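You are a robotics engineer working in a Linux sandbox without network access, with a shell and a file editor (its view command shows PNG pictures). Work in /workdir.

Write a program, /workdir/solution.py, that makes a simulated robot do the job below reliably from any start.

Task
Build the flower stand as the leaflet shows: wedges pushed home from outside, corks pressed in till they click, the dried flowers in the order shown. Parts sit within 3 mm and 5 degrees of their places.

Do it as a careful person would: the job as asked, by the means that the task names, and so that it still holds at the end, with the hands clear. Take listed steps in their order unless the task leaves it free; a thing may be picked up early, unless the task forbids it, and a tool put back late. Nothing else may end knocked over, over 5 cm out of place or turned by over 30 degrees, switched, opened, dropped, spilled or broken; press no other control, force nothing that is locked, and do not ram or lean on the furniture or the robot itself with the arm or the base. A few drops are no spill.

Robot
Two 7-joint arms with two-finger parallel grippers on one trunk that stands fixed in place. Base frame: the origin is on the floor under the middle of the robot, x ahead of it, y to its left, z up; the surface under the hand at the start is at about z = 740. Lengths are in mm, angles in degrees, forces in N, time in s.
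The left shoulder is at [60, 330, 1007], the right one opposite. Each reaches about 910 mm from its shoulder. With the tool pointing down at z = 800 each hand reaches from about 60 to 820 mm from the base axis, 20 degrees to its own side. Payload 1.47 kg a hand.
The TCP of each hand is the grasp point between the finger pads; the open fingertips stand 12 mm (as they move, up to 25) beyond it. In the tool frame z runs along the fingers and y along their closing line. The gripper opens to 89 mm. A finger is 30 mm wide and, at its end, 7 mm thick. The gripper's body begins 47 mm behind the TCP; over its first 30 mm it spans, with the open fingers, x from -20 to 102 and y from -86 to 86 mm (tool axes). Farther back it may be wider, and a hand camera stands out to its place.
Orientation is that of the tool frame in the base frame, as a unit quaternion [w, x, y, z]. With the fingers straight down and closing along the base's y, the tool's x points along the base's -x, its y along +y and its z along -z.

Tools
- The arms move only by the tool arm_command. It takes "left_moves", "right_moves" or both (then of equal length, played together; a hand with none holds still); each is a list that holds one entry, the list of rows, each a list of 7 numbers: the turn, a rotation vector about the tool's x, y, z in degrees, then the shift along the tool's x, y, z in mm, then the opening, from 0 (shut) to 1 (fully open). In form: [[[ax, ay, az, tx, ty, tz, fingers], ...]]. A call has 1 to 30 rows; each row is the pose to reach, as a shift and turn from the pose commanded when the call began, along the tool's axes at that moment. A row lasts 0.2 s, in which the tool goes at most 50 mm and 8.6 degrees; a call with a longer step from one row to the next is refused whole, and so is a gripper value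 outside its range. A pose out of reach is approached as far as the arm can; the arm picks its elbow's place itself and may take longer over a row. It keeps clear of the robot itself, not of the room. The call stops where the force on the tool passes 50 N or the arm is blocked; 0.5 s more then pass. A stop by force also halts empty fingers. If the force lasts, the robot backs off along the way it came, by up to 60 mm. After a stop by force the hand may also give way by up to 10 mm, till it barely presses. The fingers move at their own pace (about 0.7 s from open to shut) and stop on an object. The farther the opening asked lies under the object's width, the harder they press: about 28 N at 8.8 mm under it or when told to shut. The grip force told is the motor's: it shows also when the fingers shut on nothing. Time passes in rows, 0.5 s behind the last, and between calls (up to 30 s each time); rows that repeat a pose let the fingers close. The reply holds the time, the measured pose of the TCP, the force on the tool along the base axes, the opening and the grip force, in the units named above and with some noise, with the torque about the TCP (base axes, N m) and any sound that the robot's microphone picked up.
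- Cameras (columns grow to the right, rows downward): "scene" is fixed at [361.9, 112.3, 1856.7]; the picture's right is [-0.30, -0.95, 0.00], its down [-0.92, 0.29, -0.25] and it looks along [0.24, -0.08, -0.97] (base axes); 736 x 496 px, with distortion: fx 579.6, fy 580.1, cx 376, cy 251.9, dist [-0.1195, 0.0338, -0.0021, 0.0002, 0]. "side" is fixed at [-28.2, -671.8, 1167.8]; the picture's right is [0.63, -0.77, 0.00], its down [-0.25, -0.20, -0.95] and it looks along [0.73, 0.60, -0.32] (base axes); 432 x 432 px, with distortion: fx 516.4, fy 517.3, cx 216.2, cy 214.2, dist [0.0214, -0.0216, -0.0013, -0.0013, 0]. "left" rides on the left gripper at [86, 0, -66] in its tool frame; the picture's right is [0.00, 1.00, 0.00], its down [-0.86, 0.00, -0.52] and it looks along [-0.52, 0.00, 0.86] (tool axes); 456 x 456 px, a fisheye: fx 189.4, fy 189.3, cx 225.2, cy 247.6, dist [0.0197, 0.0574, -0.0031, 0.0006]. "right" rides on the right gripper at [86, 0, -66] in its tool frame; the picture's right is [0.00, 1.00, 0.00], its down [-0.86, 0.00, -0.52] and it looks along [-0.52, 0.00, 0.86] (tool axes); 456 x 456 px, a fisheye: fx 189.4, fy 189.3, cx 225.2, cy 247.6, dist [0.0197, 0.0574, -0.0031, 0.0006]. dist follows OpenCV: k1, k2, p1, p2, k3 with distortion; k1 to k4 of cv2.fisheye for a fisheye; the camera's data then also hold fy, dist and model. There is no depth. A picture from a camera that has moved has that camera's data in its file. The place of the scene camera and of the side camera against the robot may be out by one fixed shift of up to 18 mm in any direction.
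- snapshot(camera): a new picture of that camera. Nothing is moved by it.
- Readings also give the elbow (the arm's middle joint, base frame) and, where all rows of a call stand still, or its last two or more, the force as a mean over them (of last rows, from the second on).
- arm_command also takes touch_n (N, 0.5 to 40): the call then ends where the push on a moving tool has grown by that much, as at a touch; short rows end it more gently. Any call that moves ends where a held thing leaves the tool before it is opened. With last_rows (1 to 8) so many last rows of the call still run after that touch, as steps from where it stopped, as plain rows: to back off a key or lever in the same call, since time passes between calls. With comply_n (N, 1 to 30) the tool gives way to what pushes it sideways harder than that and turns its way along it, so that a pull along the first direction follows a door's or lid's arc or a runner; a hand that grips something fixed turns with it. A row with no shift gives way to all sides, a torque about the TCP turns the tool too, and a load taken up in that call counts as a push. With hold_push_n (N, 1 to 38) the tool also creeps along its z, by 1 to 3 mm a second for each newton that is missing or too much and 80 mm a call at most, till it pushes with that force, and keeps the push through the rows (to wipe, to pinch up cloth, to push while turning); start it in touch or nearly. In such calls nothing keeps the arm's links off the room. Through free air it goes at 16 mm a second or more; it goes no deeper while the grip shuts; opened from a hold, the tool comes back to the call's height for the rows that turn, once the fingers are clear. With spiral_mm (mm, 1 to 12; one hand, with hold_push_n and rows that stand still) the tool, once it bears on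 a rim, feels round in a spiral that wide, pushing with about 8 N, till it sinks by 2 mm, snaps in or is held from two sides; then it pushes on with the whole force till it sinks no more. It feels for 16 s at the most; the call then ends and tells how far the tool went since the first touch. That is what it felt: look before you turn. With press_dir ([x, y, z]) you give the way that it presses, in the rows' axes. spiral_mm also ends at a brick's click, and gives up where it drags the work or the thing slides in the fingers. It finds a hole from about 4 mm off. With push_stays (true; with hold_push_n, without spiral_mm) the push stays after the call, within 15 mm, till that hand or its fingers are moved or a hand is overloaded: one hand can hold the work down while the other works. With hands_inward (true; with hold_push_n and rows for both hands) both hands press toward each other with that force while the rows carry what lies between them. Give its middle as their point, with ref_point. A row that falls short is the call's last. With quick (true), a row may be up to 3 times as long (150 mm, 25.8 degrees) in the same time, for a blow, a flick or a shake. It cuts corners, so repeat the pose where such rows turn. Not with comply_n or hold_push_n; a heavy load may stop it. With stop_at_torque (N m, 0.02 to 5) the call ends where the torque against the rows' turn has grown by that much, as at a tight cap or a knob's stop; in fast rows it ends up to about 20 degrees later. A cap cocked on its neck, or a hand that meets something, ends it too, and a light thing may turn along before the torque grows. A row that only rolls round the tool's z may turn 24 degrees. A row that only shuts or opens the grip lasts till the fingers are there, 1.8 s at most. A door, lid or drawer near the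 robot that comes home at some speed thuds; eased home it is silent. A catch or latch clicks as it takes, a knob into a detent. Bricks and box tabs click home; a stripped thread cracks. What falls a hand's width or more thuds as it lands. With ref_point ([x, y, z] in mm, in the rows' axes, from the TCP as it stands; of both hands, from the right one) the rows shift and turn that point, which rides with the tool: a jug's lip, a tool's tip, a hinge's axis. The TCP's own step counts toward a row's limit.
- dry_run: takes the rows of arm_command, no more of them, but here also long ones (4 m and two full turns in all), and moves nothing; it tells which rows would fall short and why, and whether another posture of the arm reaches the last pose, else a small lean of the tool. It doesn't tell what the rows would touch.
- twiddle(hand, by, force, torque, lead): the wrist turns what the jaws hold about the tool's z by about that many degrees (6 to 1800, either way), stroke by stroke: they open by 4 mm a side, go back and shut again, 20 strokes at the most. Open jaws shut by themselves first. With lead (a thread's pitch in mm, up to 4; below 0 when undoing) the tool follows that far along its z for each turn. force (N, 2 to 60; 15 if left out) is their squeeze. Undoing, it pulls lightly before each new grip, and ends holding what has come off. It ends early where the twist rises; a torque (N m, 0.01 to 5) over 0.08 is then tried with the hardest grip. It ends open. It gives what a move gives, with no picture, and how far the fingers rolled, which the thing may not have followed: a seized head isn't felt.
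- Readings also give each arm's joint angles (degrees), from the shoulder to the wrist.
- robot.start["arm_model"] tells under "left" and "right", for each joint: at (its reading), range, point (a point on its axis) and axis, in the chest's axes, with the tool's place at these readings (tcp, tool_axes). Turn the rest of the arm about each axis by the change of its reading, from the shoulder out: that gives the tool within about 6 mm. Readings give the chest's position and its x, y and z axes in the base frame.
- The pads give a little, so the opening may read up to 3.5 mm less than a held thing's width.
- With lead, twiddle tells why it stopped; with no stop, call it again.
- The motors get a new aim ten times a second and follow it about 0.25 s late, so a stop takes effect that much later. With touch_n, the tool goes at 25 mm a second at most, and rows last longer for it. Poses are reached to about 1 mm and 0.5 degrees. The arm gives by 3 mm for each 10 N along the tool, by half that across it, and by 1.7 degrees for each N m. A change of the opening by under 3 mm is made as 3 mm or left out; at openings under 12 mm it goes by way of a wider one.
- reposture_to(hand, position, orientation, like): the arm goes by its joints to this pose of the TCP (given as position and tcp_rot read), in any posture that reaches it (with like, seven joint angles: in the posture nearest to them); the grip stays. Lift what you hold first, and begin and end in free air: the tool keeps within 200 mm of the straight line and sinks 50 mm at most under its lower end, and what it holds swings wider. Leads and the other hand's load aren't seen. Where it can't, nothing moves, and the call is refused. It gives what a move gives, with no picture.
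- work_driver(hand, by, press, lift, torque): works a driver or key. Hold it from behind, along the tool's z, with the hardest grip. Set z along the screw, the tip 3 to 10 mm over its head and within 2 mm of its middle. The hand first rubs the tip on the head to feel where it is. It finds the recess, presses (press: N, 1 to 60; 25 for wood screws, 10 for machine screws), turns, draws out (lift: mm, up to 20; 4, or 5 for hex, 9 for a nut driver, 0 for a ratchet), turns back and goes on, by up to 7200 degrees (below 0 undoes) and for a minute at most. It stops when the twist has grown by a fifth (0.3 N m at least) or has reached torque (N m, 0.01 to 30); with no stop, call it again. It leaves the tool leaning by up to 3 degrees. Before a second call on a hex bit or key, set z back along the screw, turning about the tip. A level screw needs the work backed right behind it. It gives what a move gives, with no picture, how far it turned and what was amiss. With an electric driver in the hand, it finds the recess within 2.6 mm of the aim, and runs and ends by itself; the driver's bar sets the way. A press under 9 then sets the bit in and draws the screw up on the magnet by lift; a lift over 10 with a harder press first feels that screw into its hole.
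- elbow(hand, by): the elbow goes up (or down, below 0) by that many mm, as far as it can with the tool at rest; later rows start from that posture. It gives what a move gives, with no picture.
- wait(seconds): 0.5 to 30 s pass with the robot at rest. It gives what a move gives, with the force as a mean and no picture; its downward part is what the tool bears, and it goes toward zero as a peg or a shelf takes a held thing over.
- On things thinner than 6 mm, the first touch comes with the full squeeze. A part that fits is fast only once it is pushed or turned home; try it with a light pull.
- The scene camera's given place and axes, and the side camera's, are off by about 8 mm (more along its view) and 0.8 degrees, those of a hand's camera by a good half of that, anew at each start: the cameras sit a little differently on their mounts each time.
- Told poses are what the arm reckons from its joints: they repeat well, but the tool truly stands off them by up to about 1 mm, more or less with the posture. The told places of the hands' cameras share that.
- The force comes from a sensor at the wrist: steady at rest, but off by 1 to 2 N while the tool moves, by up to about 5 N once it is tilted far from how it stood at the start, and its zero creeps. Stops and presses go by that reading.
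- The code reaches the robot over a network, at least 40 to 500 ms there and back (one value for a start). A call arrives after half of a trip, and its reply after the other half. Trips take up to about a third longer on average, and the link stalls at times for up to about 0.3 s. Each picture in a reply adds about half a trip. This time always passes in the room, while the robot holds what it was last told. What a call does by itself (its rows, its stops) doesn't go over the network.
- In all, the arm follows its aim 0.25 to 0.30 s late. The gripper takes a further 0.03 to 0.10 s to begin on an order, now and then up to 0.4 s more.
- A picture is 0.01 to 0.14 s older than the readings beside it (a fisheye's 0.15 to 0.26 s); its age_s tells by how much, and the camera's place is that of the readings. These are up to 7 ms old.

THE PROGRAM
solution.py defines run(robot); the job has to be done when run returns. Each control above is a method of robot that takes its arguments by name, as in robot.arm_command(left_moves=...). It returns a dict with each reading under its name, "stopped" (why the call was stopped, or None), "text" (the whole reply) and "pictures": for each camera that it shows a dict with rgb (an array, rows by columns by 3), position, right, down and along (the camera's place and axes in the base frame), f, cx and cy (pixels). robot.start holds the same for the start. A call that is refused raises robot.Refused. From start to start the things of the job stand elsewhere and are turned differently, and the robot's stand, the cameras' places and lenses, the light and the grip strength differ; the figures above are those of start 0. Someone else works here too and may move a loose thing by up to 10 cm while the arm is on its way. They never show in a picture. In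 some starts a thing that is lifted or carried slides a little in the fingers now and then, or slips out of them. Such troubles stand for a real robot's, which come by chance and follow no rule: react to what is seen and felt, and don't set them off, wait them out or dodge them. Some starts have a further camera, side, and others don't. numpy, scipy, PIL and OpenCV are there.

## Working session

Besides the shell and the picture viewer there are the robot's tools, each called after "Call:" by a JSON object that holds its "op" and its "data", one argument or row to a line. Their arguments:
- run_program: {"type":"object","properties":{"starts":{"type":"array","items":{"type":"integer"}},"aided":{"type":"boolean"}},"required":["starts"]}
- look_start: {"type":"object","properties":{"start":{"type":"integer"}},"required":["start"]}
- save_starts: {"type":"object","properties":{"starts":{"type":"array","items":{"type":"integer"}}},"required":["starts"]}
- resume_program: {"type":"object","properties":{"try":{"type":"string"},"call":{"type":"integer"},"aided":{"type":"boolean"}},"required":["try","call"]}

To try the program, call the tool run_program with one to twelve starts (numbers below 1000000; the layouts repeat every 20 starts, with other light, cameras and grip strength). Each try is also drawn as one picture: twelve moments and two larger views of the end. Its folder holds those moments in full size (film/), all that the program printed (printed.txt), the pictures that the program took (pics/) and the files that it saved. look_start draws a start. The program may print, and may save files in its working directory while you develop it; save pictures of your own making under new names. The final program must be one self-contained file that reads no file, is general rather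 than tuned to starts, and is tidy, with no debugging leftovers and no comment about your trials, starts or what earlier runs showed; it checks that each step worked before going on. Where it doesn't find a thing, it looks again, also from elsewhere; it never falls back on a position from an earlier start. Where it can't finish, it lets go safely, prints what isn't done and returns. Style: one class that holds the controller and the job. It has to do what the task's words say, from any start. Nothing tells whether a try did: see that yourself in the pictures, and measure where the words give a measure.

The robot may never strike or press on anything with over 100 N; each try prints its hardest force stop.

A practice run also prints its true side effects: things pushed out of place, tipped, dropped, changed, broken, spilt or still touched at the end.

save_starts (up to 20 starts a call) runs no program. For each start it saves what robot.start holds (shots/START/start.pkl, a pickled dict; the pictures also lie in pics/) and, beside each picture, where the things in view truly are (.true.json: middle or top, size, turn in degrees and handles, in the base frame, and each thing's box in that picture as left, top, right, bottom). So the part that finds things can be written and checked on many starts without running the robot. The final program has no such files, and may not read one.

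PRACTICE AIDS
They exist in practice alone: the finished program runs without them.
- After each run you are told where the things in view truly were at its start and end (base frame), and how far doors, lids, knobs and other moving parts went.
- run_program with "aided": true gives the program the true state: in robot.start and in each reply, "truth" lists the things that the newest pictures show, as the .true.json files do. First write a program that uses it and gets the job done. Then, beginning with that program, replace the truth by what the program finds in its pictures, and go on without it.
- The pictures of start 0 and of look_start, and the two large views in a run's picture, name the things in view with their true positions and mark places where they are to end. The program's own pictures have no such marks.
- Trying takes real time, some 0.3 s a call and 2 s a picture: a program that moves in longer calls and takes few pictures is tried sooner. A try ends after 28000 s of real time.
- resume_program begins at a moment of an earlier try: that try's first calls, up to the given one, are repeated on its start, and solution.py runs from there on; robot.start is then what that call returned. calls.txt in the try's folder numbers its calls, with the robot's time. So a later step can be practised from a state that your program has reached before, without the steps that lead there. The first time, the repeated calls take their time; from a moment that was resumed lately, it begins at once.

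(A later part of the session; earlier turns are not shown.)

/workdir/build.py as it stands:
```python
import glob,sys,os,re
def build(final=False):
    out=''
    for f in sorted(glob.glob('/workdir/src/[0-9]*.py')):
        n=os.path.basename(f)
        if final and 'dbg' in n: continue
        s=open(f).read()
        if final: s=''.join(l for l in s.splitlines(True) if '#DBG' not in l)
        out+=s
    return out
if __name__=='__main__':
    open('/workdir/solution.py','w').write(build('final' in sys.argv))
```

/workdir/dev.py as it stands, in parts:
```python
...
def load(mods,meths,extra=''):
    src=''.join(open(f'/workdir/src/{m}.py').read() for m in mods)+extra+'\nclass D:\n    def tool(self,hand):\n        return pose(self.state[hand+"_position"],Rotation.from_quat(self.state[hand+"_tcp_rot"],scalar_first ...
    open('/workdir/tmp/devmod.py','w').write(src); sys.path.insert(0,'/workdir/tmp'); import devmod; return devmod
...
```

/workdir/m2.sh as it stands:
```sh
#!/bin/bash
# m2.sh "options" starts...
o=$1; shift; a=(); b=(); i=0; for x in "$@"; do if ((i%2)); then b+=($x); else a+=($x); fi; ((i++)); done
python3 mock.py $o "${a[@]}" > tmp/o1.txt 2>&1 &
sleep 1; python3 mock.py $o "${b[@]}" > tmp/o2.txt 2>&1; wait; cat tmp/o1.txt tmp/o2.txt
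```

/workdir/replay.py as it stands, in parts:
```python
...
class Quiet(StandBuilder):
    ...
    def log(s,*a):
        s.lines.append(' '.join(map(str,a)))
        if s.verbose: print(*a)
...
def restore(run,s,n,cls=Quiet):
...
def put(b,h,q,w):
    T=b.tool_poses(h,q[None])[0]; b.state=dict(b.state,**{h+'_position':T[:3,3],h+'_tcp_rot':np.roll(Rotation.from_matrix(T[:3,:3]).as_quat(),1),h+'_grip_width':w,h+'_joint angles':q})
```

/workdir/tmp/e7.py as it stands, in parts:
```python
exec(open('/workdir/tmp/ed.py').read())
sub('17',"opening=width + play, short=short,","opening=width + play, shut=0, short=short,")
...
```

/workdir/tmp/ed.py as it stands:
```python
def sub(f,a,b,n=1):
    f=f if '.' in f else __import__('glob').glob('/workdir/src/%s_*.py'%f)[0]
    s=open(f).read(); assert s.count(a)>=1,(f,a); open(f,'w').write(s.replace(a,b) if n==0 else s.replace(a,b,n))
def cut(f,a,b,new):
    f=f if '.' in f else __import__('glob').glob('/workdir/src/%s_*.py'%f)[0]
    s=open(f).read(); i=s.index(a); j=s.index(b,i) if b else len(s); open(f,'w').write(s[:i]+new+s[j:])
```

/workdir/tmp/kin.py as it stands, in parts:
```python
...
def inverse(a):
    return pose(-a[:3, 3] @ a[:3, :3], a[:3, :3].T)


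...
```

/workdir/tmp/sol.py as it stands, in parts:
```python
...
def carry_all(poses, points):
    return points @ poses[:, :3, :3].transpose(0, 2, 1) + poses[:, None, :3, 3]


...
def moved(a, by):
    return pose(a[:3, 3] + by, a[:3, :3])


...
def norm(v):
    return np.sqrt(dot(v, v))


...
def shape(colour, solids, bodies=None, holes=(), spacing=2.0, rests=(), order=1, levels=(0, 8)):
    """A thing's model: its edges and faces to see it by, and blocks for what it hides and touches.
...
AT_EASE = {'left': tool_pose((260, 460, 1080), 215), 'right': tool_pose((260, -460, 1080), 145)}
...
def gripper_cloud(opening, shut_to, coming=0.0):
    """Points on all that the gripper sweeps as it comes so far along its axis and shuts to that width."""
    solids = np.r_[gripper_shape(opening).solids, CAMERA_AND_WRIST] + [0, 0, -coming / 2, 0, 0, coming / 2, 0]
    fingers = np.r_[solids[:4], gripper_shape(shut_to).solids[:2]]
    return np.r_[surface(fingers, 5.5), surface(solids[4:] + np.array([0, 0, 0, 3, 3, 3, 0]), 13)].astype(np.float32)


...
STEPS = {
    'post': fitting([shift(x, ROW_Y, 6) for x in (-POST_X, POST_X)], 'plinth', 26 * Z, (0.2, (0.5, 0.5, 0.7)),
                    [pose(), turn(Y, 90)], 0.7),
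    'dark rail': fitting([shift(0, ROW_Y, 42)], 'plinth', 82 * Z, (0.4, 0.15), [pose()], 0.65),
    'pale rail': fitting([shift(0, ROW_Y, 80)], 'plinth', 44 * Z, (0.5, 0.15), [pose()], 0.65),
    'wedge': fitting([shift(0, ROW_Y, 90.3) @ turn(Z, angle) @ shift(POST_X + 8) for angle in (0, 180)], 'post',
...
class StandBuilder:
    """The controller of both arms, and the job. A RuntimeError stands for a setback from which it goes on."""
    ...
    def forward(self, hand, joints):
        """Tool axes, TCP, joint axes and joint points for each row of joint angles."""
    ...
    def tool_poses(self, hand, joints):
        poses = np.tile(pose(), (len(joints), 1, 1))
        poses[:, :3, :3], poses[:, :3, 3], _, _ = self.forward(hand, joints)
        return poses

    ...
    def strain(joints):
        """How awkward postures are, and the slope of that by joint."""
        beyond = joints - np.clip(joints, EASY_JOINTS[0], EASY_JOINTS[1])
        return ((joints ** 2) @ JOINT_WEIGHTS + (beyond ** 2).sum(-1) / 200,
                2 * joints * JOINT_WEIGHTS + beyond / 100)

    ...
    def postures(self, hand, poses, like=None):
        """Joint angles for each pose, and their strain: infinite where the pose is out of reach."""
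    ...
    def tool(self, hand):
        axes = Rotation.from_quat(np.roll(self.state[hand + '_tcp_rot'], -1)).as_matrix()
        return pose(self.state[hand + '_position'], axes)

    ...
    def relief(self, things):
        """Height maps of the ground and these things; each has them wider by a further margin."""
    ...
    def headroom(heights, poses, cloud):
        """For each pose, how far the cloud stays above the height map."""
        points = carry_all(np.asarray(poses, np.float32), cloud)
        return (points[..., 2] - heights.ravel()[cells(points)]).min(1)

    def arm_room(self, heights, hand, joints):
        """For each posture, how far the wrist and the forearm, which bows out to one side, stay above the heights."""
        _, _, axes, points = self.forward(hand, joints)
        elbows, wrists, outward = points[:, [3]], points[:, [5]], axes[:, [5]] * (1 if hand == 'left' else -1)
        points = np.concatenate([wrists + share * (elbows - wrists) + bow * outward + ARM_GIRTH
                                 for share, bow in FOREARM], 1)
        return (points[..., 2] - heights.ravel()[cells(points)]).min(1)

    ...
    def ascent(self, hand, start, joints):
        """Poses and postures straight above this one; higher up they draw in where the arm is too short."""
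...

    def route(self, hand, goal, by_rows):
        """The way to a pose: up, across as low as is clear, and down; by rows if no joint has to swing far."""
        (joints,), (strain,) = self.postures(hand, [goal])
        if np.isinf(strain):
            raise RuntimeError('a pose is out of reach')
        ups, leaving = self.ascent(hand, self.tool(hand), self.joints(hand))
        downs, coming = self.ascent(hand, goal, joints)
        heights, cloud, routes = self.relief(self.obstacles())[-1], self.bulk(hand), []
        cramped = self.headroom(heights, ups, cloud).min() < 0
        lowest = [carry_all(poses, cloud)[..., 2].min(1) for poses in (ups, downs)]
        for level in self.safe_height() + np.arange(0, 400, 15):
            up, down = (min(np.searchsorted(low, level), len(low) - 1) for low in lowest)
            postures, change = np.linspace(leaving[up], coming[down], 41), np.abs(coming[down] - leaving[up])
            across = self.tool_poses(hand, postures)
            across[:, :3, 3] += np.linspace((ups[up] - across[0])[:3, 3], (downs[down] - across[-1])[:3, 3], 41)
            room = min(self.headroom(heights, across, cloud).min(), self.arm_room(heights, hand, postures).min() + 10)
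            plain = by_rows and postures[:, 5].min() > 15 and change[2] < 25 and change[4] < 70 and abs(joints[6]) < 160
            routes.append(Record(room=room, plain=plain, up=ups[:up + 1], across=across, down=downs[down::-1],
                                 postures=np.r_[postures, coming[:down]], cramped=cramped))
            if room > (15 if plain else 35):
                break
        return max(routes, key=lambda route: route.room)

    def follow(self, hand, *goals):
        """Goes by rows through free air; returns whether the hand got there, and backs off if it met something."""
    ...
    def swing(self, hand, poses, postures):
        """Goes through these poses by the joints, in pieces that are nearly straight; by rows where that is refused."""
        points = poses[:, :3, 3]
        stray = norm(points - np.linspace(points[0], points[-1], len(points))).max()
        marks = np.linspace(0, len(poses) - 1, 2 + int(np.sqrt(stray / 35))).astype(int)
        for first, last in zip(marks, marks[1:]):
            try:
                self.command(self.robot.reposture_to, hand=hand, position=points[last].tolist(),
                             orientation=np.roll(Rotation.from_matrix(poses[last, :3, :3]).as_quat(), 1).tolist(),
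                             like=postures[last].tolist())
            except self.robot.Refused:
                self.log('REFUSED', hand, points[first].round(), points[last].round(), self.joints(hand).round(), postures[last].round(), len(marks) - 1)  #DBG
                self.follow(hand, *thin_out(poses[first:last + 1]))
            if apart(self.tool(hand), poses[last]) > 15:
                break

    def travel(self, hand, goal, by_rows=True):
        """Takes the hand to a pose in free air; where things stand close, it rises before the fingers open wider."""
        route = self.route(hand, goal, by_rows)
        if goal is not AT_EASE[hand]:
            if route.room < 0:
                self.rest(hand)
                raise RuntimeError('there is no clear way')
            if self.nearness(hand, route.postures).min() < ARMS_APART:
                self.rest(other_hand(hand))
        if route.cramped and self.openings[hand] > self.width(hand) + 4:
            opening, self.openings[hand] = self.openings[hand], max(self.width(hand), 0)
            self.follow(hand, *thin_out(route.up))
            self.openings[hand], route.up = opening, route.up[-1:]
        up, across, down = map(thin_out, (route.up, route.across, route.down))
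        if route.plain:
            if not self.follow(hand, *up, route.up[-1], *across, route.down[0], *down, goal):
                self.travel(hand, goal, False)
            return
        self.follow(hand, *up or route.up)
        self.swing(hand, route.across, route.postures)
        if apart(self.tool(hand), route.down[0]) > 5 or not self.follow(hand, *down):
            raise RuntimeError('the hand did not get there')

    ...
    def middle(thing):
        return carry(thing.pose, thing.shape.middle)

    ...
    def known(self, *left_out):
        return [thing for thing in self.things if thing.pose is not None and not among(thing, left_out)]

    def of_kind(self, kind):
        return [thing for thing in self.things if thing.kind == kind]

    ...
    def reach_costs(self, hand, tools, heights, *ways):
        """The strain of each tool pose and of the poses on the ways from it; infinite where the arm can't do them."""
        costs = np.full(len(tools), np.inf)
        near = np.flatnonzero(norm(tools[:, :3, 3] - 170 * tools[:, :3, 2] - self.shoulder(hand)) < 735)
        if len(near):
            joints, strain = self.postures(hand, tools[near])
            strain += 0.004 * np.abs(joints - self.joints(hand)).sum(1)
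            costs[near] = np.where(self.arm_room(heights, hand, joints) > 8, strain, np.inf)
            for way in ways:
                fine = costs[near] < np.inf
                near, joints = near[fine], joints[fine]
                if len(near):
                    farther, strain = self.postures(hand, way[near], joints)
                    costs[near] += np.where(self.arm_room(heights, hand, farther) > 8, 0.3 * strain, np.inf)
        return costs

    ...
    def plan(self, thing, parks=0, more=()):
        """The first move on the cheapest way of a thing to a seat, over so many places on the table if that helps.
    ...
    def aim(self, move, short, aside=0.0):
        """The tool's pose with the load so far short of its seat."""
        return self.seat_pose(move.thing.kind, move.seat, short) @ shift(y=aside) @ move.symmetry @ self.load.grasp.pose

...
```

```bash
cd /workdir; cat src/00_head.py | sed -n 1,107p; cat replay.py | head -60
```

```text
"""Builds the flower stand of the leaflet with a two-armed robot.

Lengths are in mm, angles in degrees and forces in N. A pose is a 4x4 matrix in the base frame.
"""
from functools import lru_cache
from types import SimpleNamespace as Record

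import cv2
import numpy as np
from numpy.linalg import inv as inverse
from scipy.spatial import cKDTree
from scipy.spatial.transform import Rotation

HANDS = ('left', 'right')
X, Y, Z = np.eye(3)


# ---------------------------------------------------------------- geometry

def pose(position=(0, 0, 0), axes=np.eye(3)):
    result = np.eye(4)
    result[:3, :3], result[:3, 3] = axes, position
    return result


def shift(x=0.0, y=0.0, z=0.0):
    return pose((x, y, z))


def turn(axis, degrees):
    return pose(axes=cv2.Rodrigues(np.radians(degrees) * np.asarray(axis, float))[0])


def carry(a, points):
    return np.asarray(points) @ a[:3, :3].T + a[:3, 3]


def carry_all(poses, points):
    return points @ poses[:, :3, :3].transpose(0, 2, 1) + poses[:, None, :3, 3]


def motions(shifts, turns):
    """A stack of poses from rows of shifts and of rotation vectors."""
    result = np.tile(np.eye(4), (len(shifts), 1, 1))
    result[:, :3, :3], result[:, :3, 3] = Rotation.from_rotvec(turns, degrees=True).as_matrix(), shifts
    return result


def about(point, motion):
    return pose(point) @ motion @ pose(-np.asarray(point))


def moved(a, by):
    return pose(a[:3, 3] + by, a[:3, :3])


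def dot(a, b):
    return np.einsum('...i,...i->...', a, b)


def norm(v):
    return np.sqrt(dot(v, v))


def unit(v):
    return v / (norm(v)[..., None] + 1e-12)


def apart(a, b):
    return norm(a[:3, 3] - b[:3, 3])


def turn_between(a, b):
    """The rotation vector, in a's axes, that turns pose a into pose b."""
    return Rotation.from_matrix(a[:3, :3].T @ b[:3, :3]).as_rotvec(degrees=True)


def blend(a, b, share):
    return moved(a @ turn(turn_between(a, b), share), share * (b - a)[:3, 3])


def tip_onto(a, b):
    """The shortest turn that takes direction a to direction b."""
    axis = np.cross(a, b)
    return turn(unit(axis), np.degrees(np.arctan2(norm(axis), a @ b)))


def heading(v):
    return np.degrees(np.arctan2(v[1], v[0]))


def tool_pose(position, yaw, lean=0.0):
    """Fingers down, the camera looking toward yaw; a lean swings the fingers that way."""
    return moved(turn(Z, yaw) @ turn(Y, 180 - lean), position)


def thin_out(poses):
    """As few of the poses after the first as leave each within one row's step of the one before."""
    kept = [poses[0]]
    for place, after in zip(poses[1:], poses[2:]):
        if apart(kept[-1], after) > 43 or norm(turn_between(kept[-1], after)) > 7.7:
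            kept.append(place)
    return [*kept[1:], *poses[1:][-1:]]


def other_hand(hand):
    return HANDS[hand == 'left']
"""rebuilds the builder's state at a kept moment of a real run"""
import sys,os,pickle,glob,re,types,json,copy,functools
os.environ['OMP_NUM_THREADS']=os.environ['OPENBLAS_NUM_THREADS']='1'
sys.path.insert(0,'/workdir')
import numpy as np,cv2,build
cv2.setNumThreads(1)
np.set_printoptions(suppress=True,linewidth=200,precision=2)
S=types.ModuleType('S'); src=build.build(); open('/workdir/tmp/sol.py','w').write(src); exec(compile(src,'/workdir/tmp/sol.py','exec'),S.__dict__)
globals().update({k:v for k,v in vars(S).items() if not k.startswith('_')})
from cam import tile,grid
from dev import overlay
NAMES={'plinth': 'stand plinth', 'post': 'stepped post', 'tube': 'glass tube', 'sign': 'slate sign', **{f: f + ' stem' for f in FLOWERS}}
@functools.lru_cache(None)
def kept(run,s):
    d=f'/workdir/runs/{run:03d}_start{s}'; f=open(d+'/kept.pkl','rb'); K={}
    while True:
        try: k=pickle.load(f); K[k['n']]=k
        except Exception: break
    calls=[int(m) for m in re.findall(r'#(\d+) look',open(d+'/log.txt').read())]
    pics=sorted([p for p in glob.glob(d+'/pics/*.png') if not os.path.basename(p).startswith('000')],key=lambda p:int(os.path.basename(p).split('_')[0]))
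    return Record(dir=d,K=K,pics=dict(zip(calls,pics)),n=(len(calls),len(pics)))
def starts(run): return sorted(int(d.split('start')[1]) for d in glob.glob(f'/workdir/runs/{run:03d}_start*'))
@functools.lru_cache(None)
def start0(l): return pickle.load(open(f'/workdir/shots/{l}/start.pkl','rb'))
class Quiet(StandBuilder):
    verbose=False
    def log(s,*a):
        s.lines.append(' '.join(map(str,a)))
        if s.verbose: print(*a)
    def keep(s,tag,views,**k): s.truth=[t for v in views for t in v.truth]
def restore(run,s,n,cls=Quiet):
    R=kept(run,s); k=R.K[n]; b=cls(Record(start=start0(s%20))); b.lines=[]
    b.mounts,b.whites=dict(k['mounts']),dict(k['whites']); b.breadth=list(k.get('breadth') or [y for t in k['things'] if t['pose'] is not None for y in carry(t['pose'],SHAPES[t['kind']].corners)[:,1]]); views=[]; b.edge=k.get('edge') or (452. if s%20 in (2,10,17) else 400.)
    for v in k['views']:
        p=R.pics[v['call']] if v['call'] else f"{R.dir}/pics/000_{v['hand']}.png"; h=v['hand']
        b.state={h+'_position':v['tool'][:3,3],h+'_tcp_rot':np.roll(Rotation.from_matrix(v['tool'][:3,:3]).as_quat(),1),h+'_grip_width':v['width']}
        w=b.take_view(h,dict(v['lens'],rgb=cv2.imread(p)[...,::-1].copy())); w.truth=v['truth']; w.call=v['call']; views.append(w)
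    b.state=k['state']; b.openings=dict(k['openings'])
    for t,o in zip(b.things,k['things']): vars(t).update(copy.deepcopy(o))
    if k['load']:
        l=k['load']; b.load=Record(**{'handicap':0,**l,'thing':b.things[l['thing']],'grasp':Record(**l['grasp'])})
    b.truth=[t for v in views for t in v.truth]
    return b,views,k
def centre(t): c=t.shape.corners; return carry(t.pose,(c.min(0)+c.max(0))/2)
def true_of(b,t):
    T=[x for x in b.truth if x['name']==NAMES.get(t.kind,t.kind)]
    return min(T,key=lambda x:norm(centre(t)-x['centre'])) if T else None
def show(b,v,things=None,at=None,r=110,size=456,plain=False):
    things=b.known() if things is None else things
    E=[] if plain else [b.visible_edges(v,t,b.known(t)) for t in things]; E=[e for e in E if len(e.chosen)]
    for e in E: b.measure_edges(e,1.5,e.thing.kind=='tube')
    return overlay(b,v,E,size/456,None if at is None else (b.project(v,np.asarray(at,float)),r),size)
def save(ims,cols=3,name='o'):
    h=max(i.shape[0] for i in ims); w=max(i.shape[1] for i in ims); rows=(len(ims)+cols-1)//cols; o=np.zeros((rows*h,min(cols,len(ims))*w,3),np.uint8)
    for k,i in enumerate(ims): o[k//cols*h:k//cols*h+i.shape[0],k%cols*w:k%cols*w+i.shape[1]]=i
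    cv2.imwrite(f'/workdir/tmp/{name}.png',o)
def label(im,t): cv2.putText(im,str(t),(4,16),0,.5,(0,0,0),3); cv2.putText(im,str(t),(4,16),0,.5,(255,255,255),1); return im
def logstate(run,s,t):
    """joints and widths of both hands as last logged before time t"""
    out={}
```

```bash
cd /workdir; grep -n "JOINT_LIMITS\|EASY_JOINTS\|JOINT_WEIGHTS\|^DETOUR\|^AT_EASE\|^FOREARM\|^ARM_GIRTH" -A1 src/1*.py | cut -c1-220; sed -n 60,90p replay.py; cat > tmp/t43.py <<'E'
from replay import *
b,v,k=restore(20,175,33)
print(b.robot.start['arm_model']['left']['range'])
J=np.array([125,101,-62,108,40,-33,62.])
T=b.tool_poses('left',J[None])[0]; print(T)
b.state=dict(b.state); b.state['left_position']=T[:3,3]; b.state['left_tcp_rot']=np.roll(Rotation.from_matrix(T[:3,:3]).as_quat(),1); b.state['left_joint angles']=J; b.state['left_grip_width']=22.3
print('strain',b.strain(J[None])[0], b.strain(np.array([[115,106,-68,94,40,-28,62.]]))[0])
ups,l=b.ascent('left',T,J); print(ups[:,:3,3]); print(l)
r=b.route('left',AT_EASE['left'],True); print(r.room,r.plain)
print(b.postures('left',[T]))
E
./py tmp/t43.py
```

```text
src/15_free.py:18:JOINT_LIMITS = np.array([[-170, -110, -170, 24, -170, -85, -169], [170, 110, 170, 168, 170, 170, 169]])
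src/15_free.py:19:EASY_JOINTS = np.array([[-120, -60, -70, 42, -95, 10, -150], [120, 75, 70, 150, 95, 130, 150]])
src/15_free.py:20:JOINT_WEIGHTS = np.array([0, 0, 1.2, 0, 0.5, 0, 0.02]) * 1e-4
src/15_free.py-21-WIDEST, STAND_OFF, ARMS_APART = 89.0, 60.0, 190.0
src/15_free.py:22:AT_EASE = {'left': tool_pose((260, 460, 1080), 215), 'right': tool_pose((260, -460, 1080), 145)}
src/15_free.py-23-SURVEYED = {'left': np.array([600.0, 280, 1030]), 'right': np.array([600.0, -280, 1030])}
--
src/15_free.py:27:FOREARM = (0, 0), (0, 48), (0.15, 0), (0.15, 42), (0.3, 0), (0.3, 25), (0.5, 0), (0.75, 0), (1, 0)
src/15_free.py:28:ARM_GIRTH = np.array([(x, y, -np.sqrt(55 ** 2 - x * x - y * y)) for x in (-42, -21, 0, 21, 42)
src/15_free.py-29-                      for y in (-42, -21, 0, 21, 42) if abs(x) + abs(y) <= 42])
--
src/17_grasp.py:115:DETOUR = 14.0
    out={}
    for l in open(f'/workdir/runs/{run:03d}_start{s}/log.txt'):
        m=re.match(r'\s*([\d.]+)\s+#(\d+) ([lr]) (\w+).*?J \[([^\]]*)\].* w ([\d.]+)',l)
        if m and float(m[1])<=t: out[HANDS[m[3]=='r']]=(np.array(m[5].split(),float),float(m[6]))
    return out
def put(b,h,q,w):
    T=b.tool_poses(h,q[None])[0]; b.state=dict(b.state,**{h+'_position':T[:3,3],h+'_tcp_rot':np.roll(Rotation.from_matrix(T[:3,:3]).as_quat(),1),h+'_grip_width':w,h+'_joint angles':q})
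[[-175.0, 175.0], [-116.0, 118.0], [-175.0, 175.0], [-3.0, 181.0], [-175.0, 175.0], [-95.0, 178.0], [-175.0, 175.0]]
[[   0.11   -0.66    0.74  367.19]
 [  -0.1    -0.75   -0.65 -269.4 ]
 [   0.99    0.     -0.15  770.39]
 [   0.      0.      0.      1.  ]]
strain [13.3] [12.67]
[[ 367.19 -269.4   770.39]
 [ 367.19 -269.4   795.39]
 [ 367.19 -269.4   820.39]
 [ 367.19 -269.4   845.39]
 [ 367.19 -269.4   870.39]
 [ 367.19 -269.4   895.39]
 [ 367.19 -269.4   920.39]
 [ 367.19 -269.4   945.39]
 [ 367.19 -269.4   970.39]
 [ 367.19 -269.4   995.39]
 [ 367.19 -269.4  1020.39]
 [ 367.19 -269.4  1045.39]
 [ 367.19 -269.4  1070.39]]
[[125.   101.   -62.   108.    40.   -33.    62.  ]
 [124.93  96.35 -62.48 111.    36.22 -34.28  61.66]
 [125.01  91.92 -63.29 113.64  32.71 -35.15  61.16]
 [125.22  87.68 -64.37 115.94  29.41 -35.65  60.5 ]
 [125.55  83.57 -65.66 117.9   26.3  -35.81  59.7 ]
 [126.01  79.58 -67.14 119.53  23.35 -35.64  58.75]
 [126.6   75.69 -68.78 120.83  20.53 -35.15  57.67]
 [127.3   71.91 -70.55 121.81  17.87 -34.36  56.49]
 [128.13  68.23 -72.43 122.47  15.34 -33.28  55.21]
 [129.07  64.66 -74.39 122.82  12.95 -31.91  53.85]
 [130.13  61.21 -76.42 122.84  10.71 -30.28  52.43]
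 [131.28  57.88 -78.5  122.56   8.62 -28.39  50.98]
 [132.51  54.68 -80.59 121.95   6.67 -26.27  49.51]]
40.51587 False
(array([[  77.1 ,   47.78,   -5.82,  109.24, -144.04,   59.78,  169.  ]]), array([inf]))
```

```bash
cd /workdir; cat > tmp/t43.py <<'E'
from replay import *
b,v,k=restore(20,175,33)
for t in b.things:
    if t.kind in('tube','cork'): print(t.kind,b.middle(t).round())
Js=np.array([[48,42,-28,62,19,80,138],[70,51,-43,77,15,45,114],[94,60,-58,93,12,9,88],[118,68,-72,110,10,-30,57],[115,101,-67,98,35,-30,63],[115,106,-68,94,40,-28,62],[125,101,-62,108,40,-33,62],[125,94,-63,113,35,-35,61],[89,34,-58,126,6,0,42],[47,7,-37,130,5,30,28]],float)
H=b.relief([t for t in b.known() if t.kind!='wedge'])[-1]
cloud=gripper_cloud(22,22)
for n,(a,c) in enumerate(zip(Js,Js[1:])):
    Q=np.linspace(a,c,11); T=b.tool_poses('left',Q)
    print('#',228+n,'grip',b.headroom(H,T,cloud).round(),'arm',b.arm_room(H,'left',Q).round())
    if n in(2,7):
        print(T[:,:3,3].round().T); print(b.forward('left',Q)[3][:,5].round().T)
E
./py tmp/t43.py; grep -n "#23[0-5] " runs/020_start175/log.txt | cut -c1-250; sed -n '229,238p' runs/020_start175/calls.txt | cut -c1-330
```

```text
tube [ 588. -354.  752.]
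tube [ 457. -227.  786.]
tube [ 703. -304.  786.]
tube [ 457. -175.  786.]
cork [453. -84. 750.]
cork [ 569. -302.  753.]
cork [ 515. -301.  753.]
cork [ 567. -143.  760.]
# 228 grip [188. 174. 162. 120. 110. 100.  92.  85.  79.  73.  70.] arm [300. 283. 270. 257. 250. 239. 228. 222. 207. 197. 203.]
# 229 grip [70. 66. 64. 63. 63. 65. 67. 70. 75. 81. 72.] arm [203. 194. 210. 202. 223. 219. 211. 220. 215. 214. 209.]
# 230 grip [ 72.  59.  61.  64.  67.  86.  91. 102. 113. 131. 230.] arm [209. 221. 217. 247. 246. 256. 247. 246. 230. 230. 225.]
[[ 584.  573.  560.  546.  531.  514.  496.  477.  456.  434.  411.]
 [-203. -215. -228. -240. -251. -263. -273. -283. -292. -301. -308.]
 [ 899.  906.  914.  922.  931.  941.  950.  960.  971.  981.  992.]]
[[ 368.  358.  347.  337.  327.  316.  306.  296.  286.  276.  267.]
 [-104. -104. -104. -104. -103. -103. -101. -100.  -98.  -96.  -94.]
 [1000.  996.  992.  990.  987.  985.  984.  984.  984.  984.  985.]]
# 231 grip [230. 213. 195. 177. 157. 137. 116.  95.  73.  51.  28.] arm [225. 208. 191. 173. 154. 136. 116.  97.  77.  57.  42.]
# 232 grip [28. 26. 24. 22. 20. 18. 16. 14. 11.  9.  7.] arm [42. 40. 38. 35. 33. 31. 28. 26. 24. 17. 15.]
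# 233 grip [ 7.  8.  8.  9.  9.  9.  9. 12. 12. 12. 11.] arm [15. 14. 15. 15. 16.  1.  2.  3.  3. -0. -4.]
# 234 grip [11. 16. 20. 25. 29. 33. 37. 42. 45. 49. 53.] arm [-4.  0.  4.  8. 12. 16. 20. 24. 28. 31. 35.]
# 235 grip [ 53. -21. -22.  -9.   6.  18.  64.  25.  25.  29.  44.] arm [ 35.  65. 103. 134. 162. 201. 195. 199. 208. 213. 226.]
[[ 371.  409.  444.  476.  505.  529.  549.  566.  579.  588.  595.]
 [-265. -245. -220. -193. -163. -132.  -99.  -66.  -33.    0.   33.]
 [ 813.  823.  832.  840.  847.  854.  860.  866.  872.  879.  886.]]
[[ 226.  241.  257.  274.  291.  309.  325.  342.  357.  370.  382.]
 [ -52.  -49.  -44.  -36.  -26.  -14.    1.   18.   38.   60.   84.]
 [ 811.  832.  853.  875.  897.  919.  941.  962.  983. 1004. 1024.]]
# 236 grip [44. 44. 65. 66. 69. 73. 78. 85. 69. 78. 88.] arm [226. 180. 183. 187. 127. 128. 134. 135. 140. 144. 120.]
433: 580.9    #230 l repost [ 415.4 -306.4  993.7] lean 82 J [118  68 -72 110  10 -30  57] F [0.1, -1.7, -1.0] T [-0.06, -0.1, 0.19] w 14.0  
434: 583.5    #231 l rows9 [ 413.9 -306.1  795.1] lean 82 J [115 101 -67  98  35 -30  63] F [-0.1, -1.7, -0.1] T [0.02, -0.02, 0.2] w 14.0  
435: 585.9    #232 l rows7 touch_n=3 [ 415.5 -308.   768.5] lean 82 J [115 106 -68  94  40 -28  62] F [-0.4, -2.3, 0.5] T [0.01, -0.04, 0.23] w 14.0 stopped in row 7 (left hand): the force on the tool changed by as much as was asked; the commanded po
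436: 588.2    #233 l rows7 [ 370.6 -268.   777. ] lean 82 J [125 101 -62 108  40 -33  62] F [-0.2, -1.8, -0.4] T [-0.01, -0.06, 0.21] w 22.3  
437: 590.0    #234 l rows11 [ 371.2 -267.3  812.4] lean 82 J [125  94 -63 113  35 -35  61] F [-0.3, -2.0, 0.0] T [0.04, -0.01, 0.25] w 22.3  
438: 592.4    #235 l repost [593.8  33.1 884. ] lean 43 J [ 89  34 -58 126   6   0  42] F [0.5, -1.1, -0.1] T [0.11, 0.04, 0.11] w 22.3  
229 579.1 s reposture_to
230 580.9 s reposture_to
231 583.5 s arm_command
232 585.9 s arm_command
233 588.2 s arm_command
234 590.0 s arm_command
235 592.4 s reposture_to
236 594.4 s reposture_to
237 596.1 s reposture_to
238 598.0 s reposture_to
```

```bash
cd /workdir; cat > tmp/t44.py <<'E'
from replay import *
out=[];allS=[]
for f in sorted(glob.glob('/workdir/runs/0[12]*_start*/log.txt')):
    run=f.split('runs/')[1][:3]
    if run not in('013','014','016','020'): continue
    last={};C=[]
    for l in open(f):
        m=re.match(r'\s*([\d.]+)\s+#(\d+) ([lr]) (\w+)(.*?)\[([^\]]*)\] lean (\d+) J \[([^\]]*)\]',l)
        if m:
            c=Record(t=float(m[1]),n=m[2],h=m[3],k=m[4],opt=m[5].strip(),p=np.array(m[6].split(),float),lean=m[7],J=np.array(m[8].split(),float)); c.prev=last.get(c.h); last[c.h]=c; C.append(c)
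            c.s=StandBuilder.strain(c.J[None])[0][0]
    for c,d in zip(C,C[1:]):
        if c.prev and c.k.startswith('rows') and not c.opt and d.k=='repost' and d.h==c.h:
            n=int(c.k[4:])
            if n>2 and norm(c.p-c.prev.p)<(n-2)*25: print('SHORT',f[-20:-8],c.t,c.h,n,c.prev.p,c.p,c.J,round(c.s,1))
    for c in C:
        if 'touch' in c.opt:
            allS.append(c.s)
            if c.s>6: out.append((f[-20:-8],c.t,c.h,c.p.round(),c.lean,c.J,round(c.s,1)))
print(np.percentile(allS,[50,90,95,99,99.9,100]))
l=None
for o in out:
    if l is None or o[0]!=l[0] or o[1]-l[1]>30: print(*o)
    l=o
E
./py tmp/t44.py
```

```text
SHORT 013_start116 425.7 l 13 [ 363.9 -108.8  768.2] [ 363.7 -109.2  972. ] [ 99.  21. -20. 118. -78.  80. 137.] 0.4
SHORT 016_start145 1211.0 l 21 [717.5 175.3 961.2] [611.  141.3 976.7] [ 32.  34.   7.  77. -49.  94.  12.] 0.1
SHORT 016_start149 999.5 r 21 [701.4 -73.8 961.3] [560.9 -57.9 956.6] [ 56.  39. -16.  74. -35.  93.  40.] 0.1
SHORT 016_start153 142.0 r 18 [658.5 128.2 924.5] [648.4  74.1 922.8] [ 11.  38.  29.  85. -17.  38.  -5.] 0.1
SHORT 020_start166 1105.9 r 21 [694.5 -17.6 935.2] [622.8 -28.5 981.5] [ 57.  38. -17.  76. -45.  79.  48.] 0.1
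SHORT 020_start175 590.0 l 11 [ 370.6 -268.   777. ] [ 371.2 -267.3  812.4] [125.  94. -63. 113.  35. -35.  61.] 12.6
SHORT 020_start179 908.1 r 9 [417.4 162.4 905.6] [417.6 162.4 932.2] [ 84.  33. -11. 101. -75.  74. 131.] 0.3
[ 0.05  0.32  0.44  2.12 11.33 16.18]
013_start103 891.9 r [ 685. -403.  854.] 73 [ -32.   29.   17.  119.  126.   44. -159.] 6.1
013_start113 1087.0 r [ 685. -403.  854.] 73 [ -29.   28.   14.  120.  129.   45. -160.] 7.2
013_start116 998.6 r [ 685. -290.  854.] 74 [  26.   28.  -14.  121. -131.   46.  159.] 7.8
016_start143 916.5 r [ 686. -403.  854.] 73 [ -31.   29.   16.  119.  126.   44. -159.] 6.1
016_start143 966.4 r [ 683. -281.  853.] 74 [  12.   26.   -2.  124. -148.   48.  164.] 16.2
016_start152 1256.2 r [ 683. -293.  852.] 74 [  -4.   26.    1.  124.  146.   47. -163.] 15.0
020_start172 1343.7 r [ 684. -403.  854.] 74 [ -27.   28.   12.  120.  132.   46. -161.] 8.4
020_start172 1390.4 r [ 685. -281.  853.] 74 [  13.   26.   -3.  123. -148.   46.  164.] 16.2
020_start175 585.9 l [ 416. -308.  768.] 82 [115. 106. -68.  94.  40. -28.  62.] 12.7
020_start176 942.7 r [ 686. -289.  854.] 74 [  29.   29.  -17.  120. -130.   45.  160.] 7.6
```

```bash
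cd /workdir; cat >> tmp/t44.py <<'E'
print('----')
for f in sorted(glob.glob('/workdir/runs/0[12]*_start*/log.txt')):
    run=f.split('runs/')[1][:3]
    if run not in('012','013','014','016','020'): continue
    lt=-99
    for l in open(f):
        m=re.match(r'\s*([\d.]+)\s+#(\d+) ([lr]) (\w+)(.*?)\[([^\]]*)\] lean (\d+) J \[([^\]]*)\]',l)
        if m:
            J=np.array(m[8].split(),float)
            if (J[1]>80 or abs(J[0])>105 or J[5]<-10) and float(m[1])-lt>30: lt=float(m[1]); print(f[-20:-8],m[1],m[3],m[4],m[5],m[6],m[7],J)
E
./py tmp/t44.py | sed -n '/----/,$p'
```

```text
----
/012_start82 901.1 r rows13  touch_n=3   550.3 -318.4  786.7 30 [  14.   18.  -17.  147.  -22.  -15. -158.]
/012_start85 496.8 r repost   418.3 235.9 970.3 82 [ 108.   32.  -45.  110. -106.   40.  141.]
/012_start91 617.5 l repost    628.2 -221.4  920.1 74 [ 91.  76. -76.  87. -32. -11. 106.]
/012_start96 919.3 l repost    636.2 -261.2  921.  74 [ 83.  74. -64.  79.  -6. -16.  71.]
/012_start99 403.6 l rows13    356.8 -194.5 1080.2 82 [106.  13. -27. 112. -89.  68. -56.]
014_start122 684.5 l repost    679.9 -207.5  919.5 75 [ 81.  77. -68.  81.  -6. -14.  75.]
014_start136 949.5 l repost    633.6 -262.6  946.7 74 [ 84.  71. -65.  80. -12. -13.  74.]
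014_start139 330.6 l repost    416.  -198.3  969.4 82 [ 108.   28.  -42.  115. -100.   48.  -37.]
020_start162 798.6 r rows13  touch_n=3   546.4 -318.5  787.4 30 [  14.   17.  -19.  147.  -29.  -15. -153.]
020_start167 1158.0 l rows22   724.5 231.2 797.5 60 [ -36.   84.   63.   57.   -6.   71. -100.]
020_start175 580.9 l repost    415.4 -306.4  993.7 82 [118.  68. -72. 110.  10. -30.  57.]
020_start176 352.7 l repost    419.4 -156.1 1011.1 82 [ 111.   15.  -45.  123. -104.   52.  -40.]
```

```bash
cd /workdir; python3 - <<'E'
exec(open('/workdir/tmp/ed.py').read())
sub('15','[170, 110, 170, 168, 170, 170, 169]])','[170, 90, 170, 168, 170, 170, 169]])')
sub('32','''    def route(self, hand, goal, by_rows):''','''    def over_table(self, hand, poses, postures):
        """Bends a way so that the load keeps off the table's edge, where it would fall down if it slipped."""
        if not self.load or self.load.hand != hand:
            return poses, postures
        spots = carry_all(poses @ inverse(self.load.grasp.pose), self.load.thing.shape.middle[None])[:, 0]
        bent, from_ends = poses.copy(), np.minimum(norm(spots - spots[0]), norm(spots - spots[-1]))
        bent[:, 0, 3] += np.clip(self.edge + 90 - spots[:, 0], 0, from_ends)
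        joints, strain = self.postures(hand, bent, postures)
        return (bent, joints) if strain.max() < np.inf else (poses, postures)

    def route(self, hand, goal, by_rows):''')
sub('32','''            room = min(self.headroom(heights, across, cloud).min(), self.arm_room(heights, hand, postures).min() + 10)
''','''            ways = (across, postures), self.over_table(hand, across, postures)
            room = min(min(self.headroom(heights, poses, cloud).min(), self.arm_room(heights, hand, angles).min() + 10)
                       for poses, angles in ways)
            across, postures = ways[1]
''')
sub('32','''2 + int(np.sqrt(stray / 35))).astype(int)''','''2 + int(np.sqrt(stray / (15 if self.load else 35)))).astype(int)''')
sub('32','''        self.follow(hand, *up or route.up)
        self.swing(''','''        if not self.follow(hand, *up or route.up):
            self.swing(hand, route.up[-1:], route.postures[:1])
        self.swing(''')
E
python3 build.py; python3 tmp/lint.py; sed -n 186,232p mock.py | cut -c1-240
```

```text
once: ['run', '__init__']
2318 lines
                s.set(h,T)
        s.w[h]=w
    def arms(s,h):
        s.k.state=dict(s.k.state,**{other_hand(h)+'_joint angles':s.q[other_hand(h)]}); d=s.k.nearness(h,s.q[h][None])[0]
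        if d<150: return 'arms %.0f'%d
        if s.k.arm_room(s.ground,h,s.q[h][None])[0]<0: return 'forearm/table'
    def arm_command(s,touch_n=None,hold_push_n=None,press_dir=None,spiral_mm=None,**kw):
        s.enter(); (key,rows),=kw.items(); h=key[:-6]; rows=np.array(rows[0]); assert 1<=len(rows)<=30 and (rows[:,6]>=0).all() and (rows[:,6]<=1).all()
        start=s.T[h]; P=[start]+[start@pose(r[3:6])@turn(r[:3],1) for r in rows]; stopped=None; more={}; seen=set(); s.t+=.9
        for a,b in zip(P,P[1:]):
            if apart(a,b)>50 or norm(turn_between(a,b))>8.6: s.note('REFUSED step'); s.cpu=time.process_time(); raise s.Refused('step')
        if not s.fast or 1: P=[start]+[moved(p,s.rng.normal(size=3)*.15) for p in P[1:]]
        if hold_push_n:
            H=s.held; s.t+=1.5
            if spiral_mm and H:
                s.t+=8; t=H.all[0]; s.note('spiral',t.kind)
                for _ in range(400):
                    T=moved(start,np.r_[s.rng.uniform(-3,3,2),0]); ns=s.near_seat(t,T@H.rel)
                    if ns: s.set(h,moved(T,-Z*ns[1])); break
            else:
                for t in s.things:
                    if t.kind=='cork' and t.seat is not None and norm(carry(t.pose,11*Z)-carry(start,25*Z))<14 and hold_push_n>=min(s.snapf,38) and not t.home: 
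                        t.home=True; more['heard']='snap'
                        for o in s.things:
                            if o.kind=='wedge': o.pose=o.pose@shift(s.rng.uniform(0,1.2))
            return s.reply(None,**more)
        if s.held and s.trouble and not s.held.drag and apart(start,P[-1])>30 and s.rng.random()<.03 and not s.near_seat(s.held.all[0],s.held.all[0].pose):
            t=s.held.all[0]
            if s.rng.random()<.5: s.held=None; s.drop(t); s.w[h]=0; s.note('slipped',t.kind); return s.reply('left the tool')
            s.held.rel=about(15*Z,shift(*s.rng.normal(size=3)*(2,0,2))@turn(Y,s.rng.normal()*4))@s.held.rel; s.note('slid',t.kind)
        for a,b,r in zip(P,P[1:],rows):
            s.t+=.2; q,c=s.k.postures(h,[b],s.q[h])
            if np.isinf(c[0]): s.note('fell short',h,b[:3,3].round(),s.q[h].round()); break
            if abs(q[0]-s.q[h]).max()>40: s.note('joint leap',abs(q[0]-s.q[h]).round())
            s.q[h]=q[0]; n=int(apart(a,b)/(.7 if touch_n else 12))+1
            for k in range(n):
                T=blend(a,b,(k+1)/n); c=s.contact(h,T,s.w[h])
                if c=='gripper/wedge' and touch_n and s.held is None and abs((b-a)[2,3])<1:
                    t=min([t for t in s.things if t.kind=='wedge'],key=lambda t:apart(t.pose,T)); home=s.plinth.pose@STEPS['wedge'].seats[t.seat]; d=(T-s.T[h])[:3,3]*(1,1,0)
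                    if (inverse(home)@t.pose)[0,3]>.3: t.pose=moved(t.pose,d)
                    else:
                        for t in s.stand(): t.pose=moved(t.pose,d)
                    c=None
                elif c=='load/post' and s.held.all[0].kind=='wedge' and touch_n:
                    for t in s.stand(): t.pose=moved(t.pose,(T-s.T[h])[:3,3]*(1,1,0))
                    c='pushes stand'
                elif c and touch_n:
```

```bash
cd /workdir; grep -n "PLAN wedge" runs/020_start169/log.txt | head -3 | cut -c1-200; cat > tmp/t45.py <<'E'
from replay import *
b,v,k=restore(20,169,24)
w=min(b.of_kind('wedge'),key=lambda t:b.middle(t)[0])
m=b.plan(w,0); print(m.hand,m.seat,m.cost)
put(b,'right',np.array([-9,2,0,144,0,34,153.]),38.1)
T=b.tool('right'); w.pose=moved(m.pose,45*Z)
b.load=Record(thing=w,hand='right',grasp=Record(**{**vars(m.grasp),'pose':inverse(w.pose)@T}),handicap=0)
goal=b.aim(m,norm(STEPS['wedge'].entry)); print(goal[:3,3],b.edge)
for bend in (0,1):
    if not bend: keepf=b.over_table; b.over_table=lambda h,p,q:(p,q)
    else: b.over_table=keepf
    r=b.route('right',goal,True); P=r.across; pts=P[:,:3,3]
    stray = norm(pts - np.linspace(pts[0], pts[-1], len(pts))).max()
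    marks = np.linspace(0, len(P) - 1, 2 + int(np.sqrt(stray / (15 if bend else 35)))).astype(int)
    print('bend',bend,'plain',r.plain,'room',r.room,marks)
    for a,c in zip(marks,marks[1:]):
        Q=np.linspace(r.postures[a],r.postures[c],5); print((b.tool_poses('right',Q)@inverse(b.load.grasp.pose))[:,:3,3].round().tolist())
E
./py tmp/t45.py
```

```text
306: 284.0 PLAN wedge right seat None cost 25.9 grasp 32  [ 455. -391.  744.] park [435.  -6. 740.]
527: 703.6 PLAN wedge right seat None cost 37.7 grasp 68 loose [ 673. -300.  758.] park [435. -27. 740.]
576: 788.5 PLAN wedge left seat 1 cost 4.9 grasp 6  [433. -32. 750.] 
left 0 inf
[588.02 -99.61 847.99] 401.0
bend 0 plain False room 54.775513 [ 0 13 26 40]
[[463.0, -383.0, 989.0], [504.0, -366.0, 967.0], [539.0, -343.0, 946.0], [568.0, -316.0, 927.0], [592.0, -286.0, 911.0]]
[[592.0, -286.0, 911.0], [610.0, -253.0, 900.0], [623.0, -218.0, 894.0], [631.0, -184.0, 896.0], [635.0, -152.0, 905.0]]
[[635.0, -152.0, 905.0], [635.0, -123.0, 925.0], [630.0, -101.0, 953.0], [622.0, -91.0, 990.0], [609.0, -93.0, 1033.0]]
bend 1 plain False room 54.775513 [ 0 10 20 30 40]
[[463.0, -383.0, 989.0], [495.0, -370.0, 972.0], [523.0, -354.0, 956.0], [548.0, -335.0, 940.0], [570.0, -314.0, 926.0]]
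[[570.0, -314.0, 926.0], [589.0, -290.0, 913.0], [604.0, -265.0, 904.0], [616.0, -239.0, 897.0], [625.0, -213.0, 894.0]]
[[625.0, -213.0, 894.0], [631.0, -187.0, 895.0], [634.0, -162.0, 901.0], [635.0, -139.0, 912.0], [634.0, -119.0, 928.0]]
[[634.0, -119.0, 928.0], [631.0, -104.0, 949.0], [626.0, -94.0, 974.0], [619.0, -90.0, 1002.0], [609.0, -93.0, 1033.0]]
```

```bash
cd /workdir; sed -i 's/^goal=b.aim.*/goal=b.tool_poses("right",np.array([[86,17,-18,134,-86,74,150.]]))[0]; goal=moved(goal,(790-goal[2,3])*Z); print(goal[:3,3])/' tmp/t45.py; ./py tmp/t45.py; (time ./m2.sh "fast trouble" 35 36 37 38 39 20) 2>&1 | cut -c1-500
```

```text
left 0 inf
[424.92 -14.31 790.  ]
bend 0 plain False room 35.192017 [ 0 20 40]
[[463.0, -383.0, 839.0], [448.0, -341.0, 819.0], [435.0, -309.0, 805.0], [429.0, -284.0, 799.0], [432.0, -257.0, 800.0]]
[[432.0, -257.0, 800.0], [442.0, -222.0, 808.0], [453.0, -173.0, 823.0], [456.0, -106.0, 845.0], [442.0, -23.0, 871.0]]
bend 1 plain False room 43.28424 [ 0 13 26 40]
[[463.0, -383.0, 864.0], [468.0, -360.0, 852.0], [474.0, -338.0, 842.0], [481.0, -318.0, 833.0], [491.0, -298.0, 826.0]]
[[491.0, -298.0, 826.0], [485.0, -280.0, 824.0], [483.0, -261.0, 826.0], [483.0, -240.0, 830.0], [485.0, -214.0, 837.0]]
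[[485.0, -214.0, 837.0], [482.0, -176.0, 848.0], [475.0, -131.0, 862.0], [463.0, -80.0, 878.0], [442.0, -23.0, 896.0]]
The flower stand is built.
== 35: sim 1463s cpu 149 real 180 calls 593 missing [] out [-0.3, 0.3] parks 7
    151 moved plinth | 151 HIT gripper/dark rail [522. 109. 812.] | 186 moved cork | 781 slipped tube | 955 fell short left [757. 290. 885.] [  6.  70. -34.  24.  42.  95.  67.]
    488.7 the fingers did not get the wedge | 782.5 the tube slipped out of the fingers
The flower stand is built.
== 37: sim 1080s cpu 76 real 100 calls 483 missing [] out [-0.2, -0.1] parks 1
    196 moved tube | 368 HIT pushes stand [631. -69. 865.] | 378 HIT pushes stand [630. -65. 866.] | 388 HIT pushes stand [626. -55. 864.] | 397 HIT pushes stand [624. -52. 863.]
    
The flower stand is built.
== 39: sim 939s cpu 71 real 91 calls 413 missing [] out [0.3, -0.1] parks 1
    295 HIT gripper/table [ 437. -184.  765.] | 495 moved tube
    495.8 moved
The flower stand is built.
== 36: sim 1168s cpu 85 real 110 calls 497 missing [] out [-0.3, 0.1] parks 2
    180 moved wedge | 212 slipped wedge | 761 moved cork
    213.5 the wedge slipped out of the fingers | 761.8 moved
The flower stand is built.
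== 38: sim 986s cpu 70 real 90 calls 417 missing [] out [-0.1, 0.1] parks 1
    157 slid post | 664 slid cork
    
The flower stand is built.
== 20: sim 1440s cpu 123 real 151 calls 582 missing [] out [0.1, -0.1] parks 1
    182 moved tube | 795 fell short left [ 685. -288.  854.] [ 69.  90. -69.  51.  -7.  -5.  84.] | 796 fell short left [ 683. -287.  855.] [ 69.  90. -69.  51.  -7.  -5.  84.] | 856 fell short left [ 685. -288.  854.] [ 69.  90. -69.  51.  -8.  -5.  84.] | 858 fell short left [ 683. -287.  855.] [ 69.  90. -69.  51.  -8.  -5.  84.] | 922 fell short left [ 685. -288.  854.] [ 69.  90. -69.  51.  -7.  -5.  84.] | 923 fell short left [ 683. -287.  855.] [ 69.  90. -69.  51.  -7.  -5.  84.] | 987 f
    798.5 the fingers did not get the lavender | 859.9 the fingers did not get the lavender | 925.2 the fingers did not get the lavender | 990.9 the fingers did not get the lavender | 1059.6 the fingers did not get the lavender | 1128.7 the fingers did not get the lavender

real	6m11.961s
user	11m42.224s
sys	0m7.774s
```

```bash
cd /workdir; python3 - <<'E'
exec(open('/workdir/tmp/ed.py').read())
sub('15','[170, 90, 170, 168, 170, 170, 169]])','[170, 110, 170, 168, 170, 170, 169]])')
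sub('55','''            costs[near] = np.where(self.arm_room(heights, hand, joints) > 8, strain, np.inf)
''','''            elbow_up = joints[:, 1] < 93
            costs[near] = np.where(elbow_up & (self.arm_room(heights, hand, joints) > 8), strain, np.inf)
''')
E
python3 build.py; python3 tmp/lint.py; (time ./m2.sh "fast trouble" 20 35) 2>&1 | cut -c1-500; W=230 ./lg.py 020 167 640 720 q | cut -c1-230
```

```text
once: ['run', '__init__']
2319 lines
The flower stand is built.
== 20: sim 1009s cpu 85 real 105 calls 427 missing [] out [0.0, -0.2] parks 1
    182 moved tube
    
The flower stand is built.
== 35: sim 1466s cpu 153 real 182 calls 593 missing [] out [-0.3, 0.3] parks 7
    151 moved plinth | 151 HIT gripper/dark rail [522. 109. 812.] | 186 moved cork | 785 slipped tube | 959 fell short left [757. 290. 885.] [  6.  70. -34.  24.  42.  95.  67.]
    491.4 the fingers did not get the wedge | 786.1 the tube slipped out of the fingers

real	3m4.407s
user	4m39.474s
sys	0m5.714s
642 k36 tray parts tray [0.56] [0.1 -0.3 -0.]
 search wedge 86 82 [522. -286.2 758.] fill 0.80 edges 0.55 True
 inspect wedge (522.0 -286.2 758.0) y81 t0L ERR[-1.0 -0.2 0.0 y0 t0]
 PLAN wedge right seat 0 cost 8.2 grasp 19 [522. -286. 758.]
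655 k37 confirm wedge edges 0.70 fill 0.73 moved 0.7
 confirm wedge (522.6 -286.5 758.0) y81 t0L ERR[-0.4 -0.5 0.0 y-0 t0]
662 lifted [-0.6 -0.2 0.3] [0. -0.07 -0.04] twist -0.01
678 k38 sight skipped 10
 beside [inf inf inf 30.2 inf inf] [75, 45, 61, 32, 134, 98]
680 k39 sight skipped 35
690 k40 sight skipped 30
 wedge out 6.9 rise 0.3 [0. 0.]
693 k41 sight 0.22 0.46 0.08 0.20 moved 11.9 plin 0.66/23 pale 0.65/24 dark 0.17/2 post 0.41/11 wedg 0.15/32
 sight plinth (521.4 145.8 751.1) y-52 t0L ERR[0.4 0.8 0.1 y-1 t0] | wedge (604.4 68.6 840.8) y-52 t0L ERR[-44.6 84.6 97.8 y164 t-90]
 check wedg 0.15/-0.64
 SETBACK the wedge is not in its seat
```

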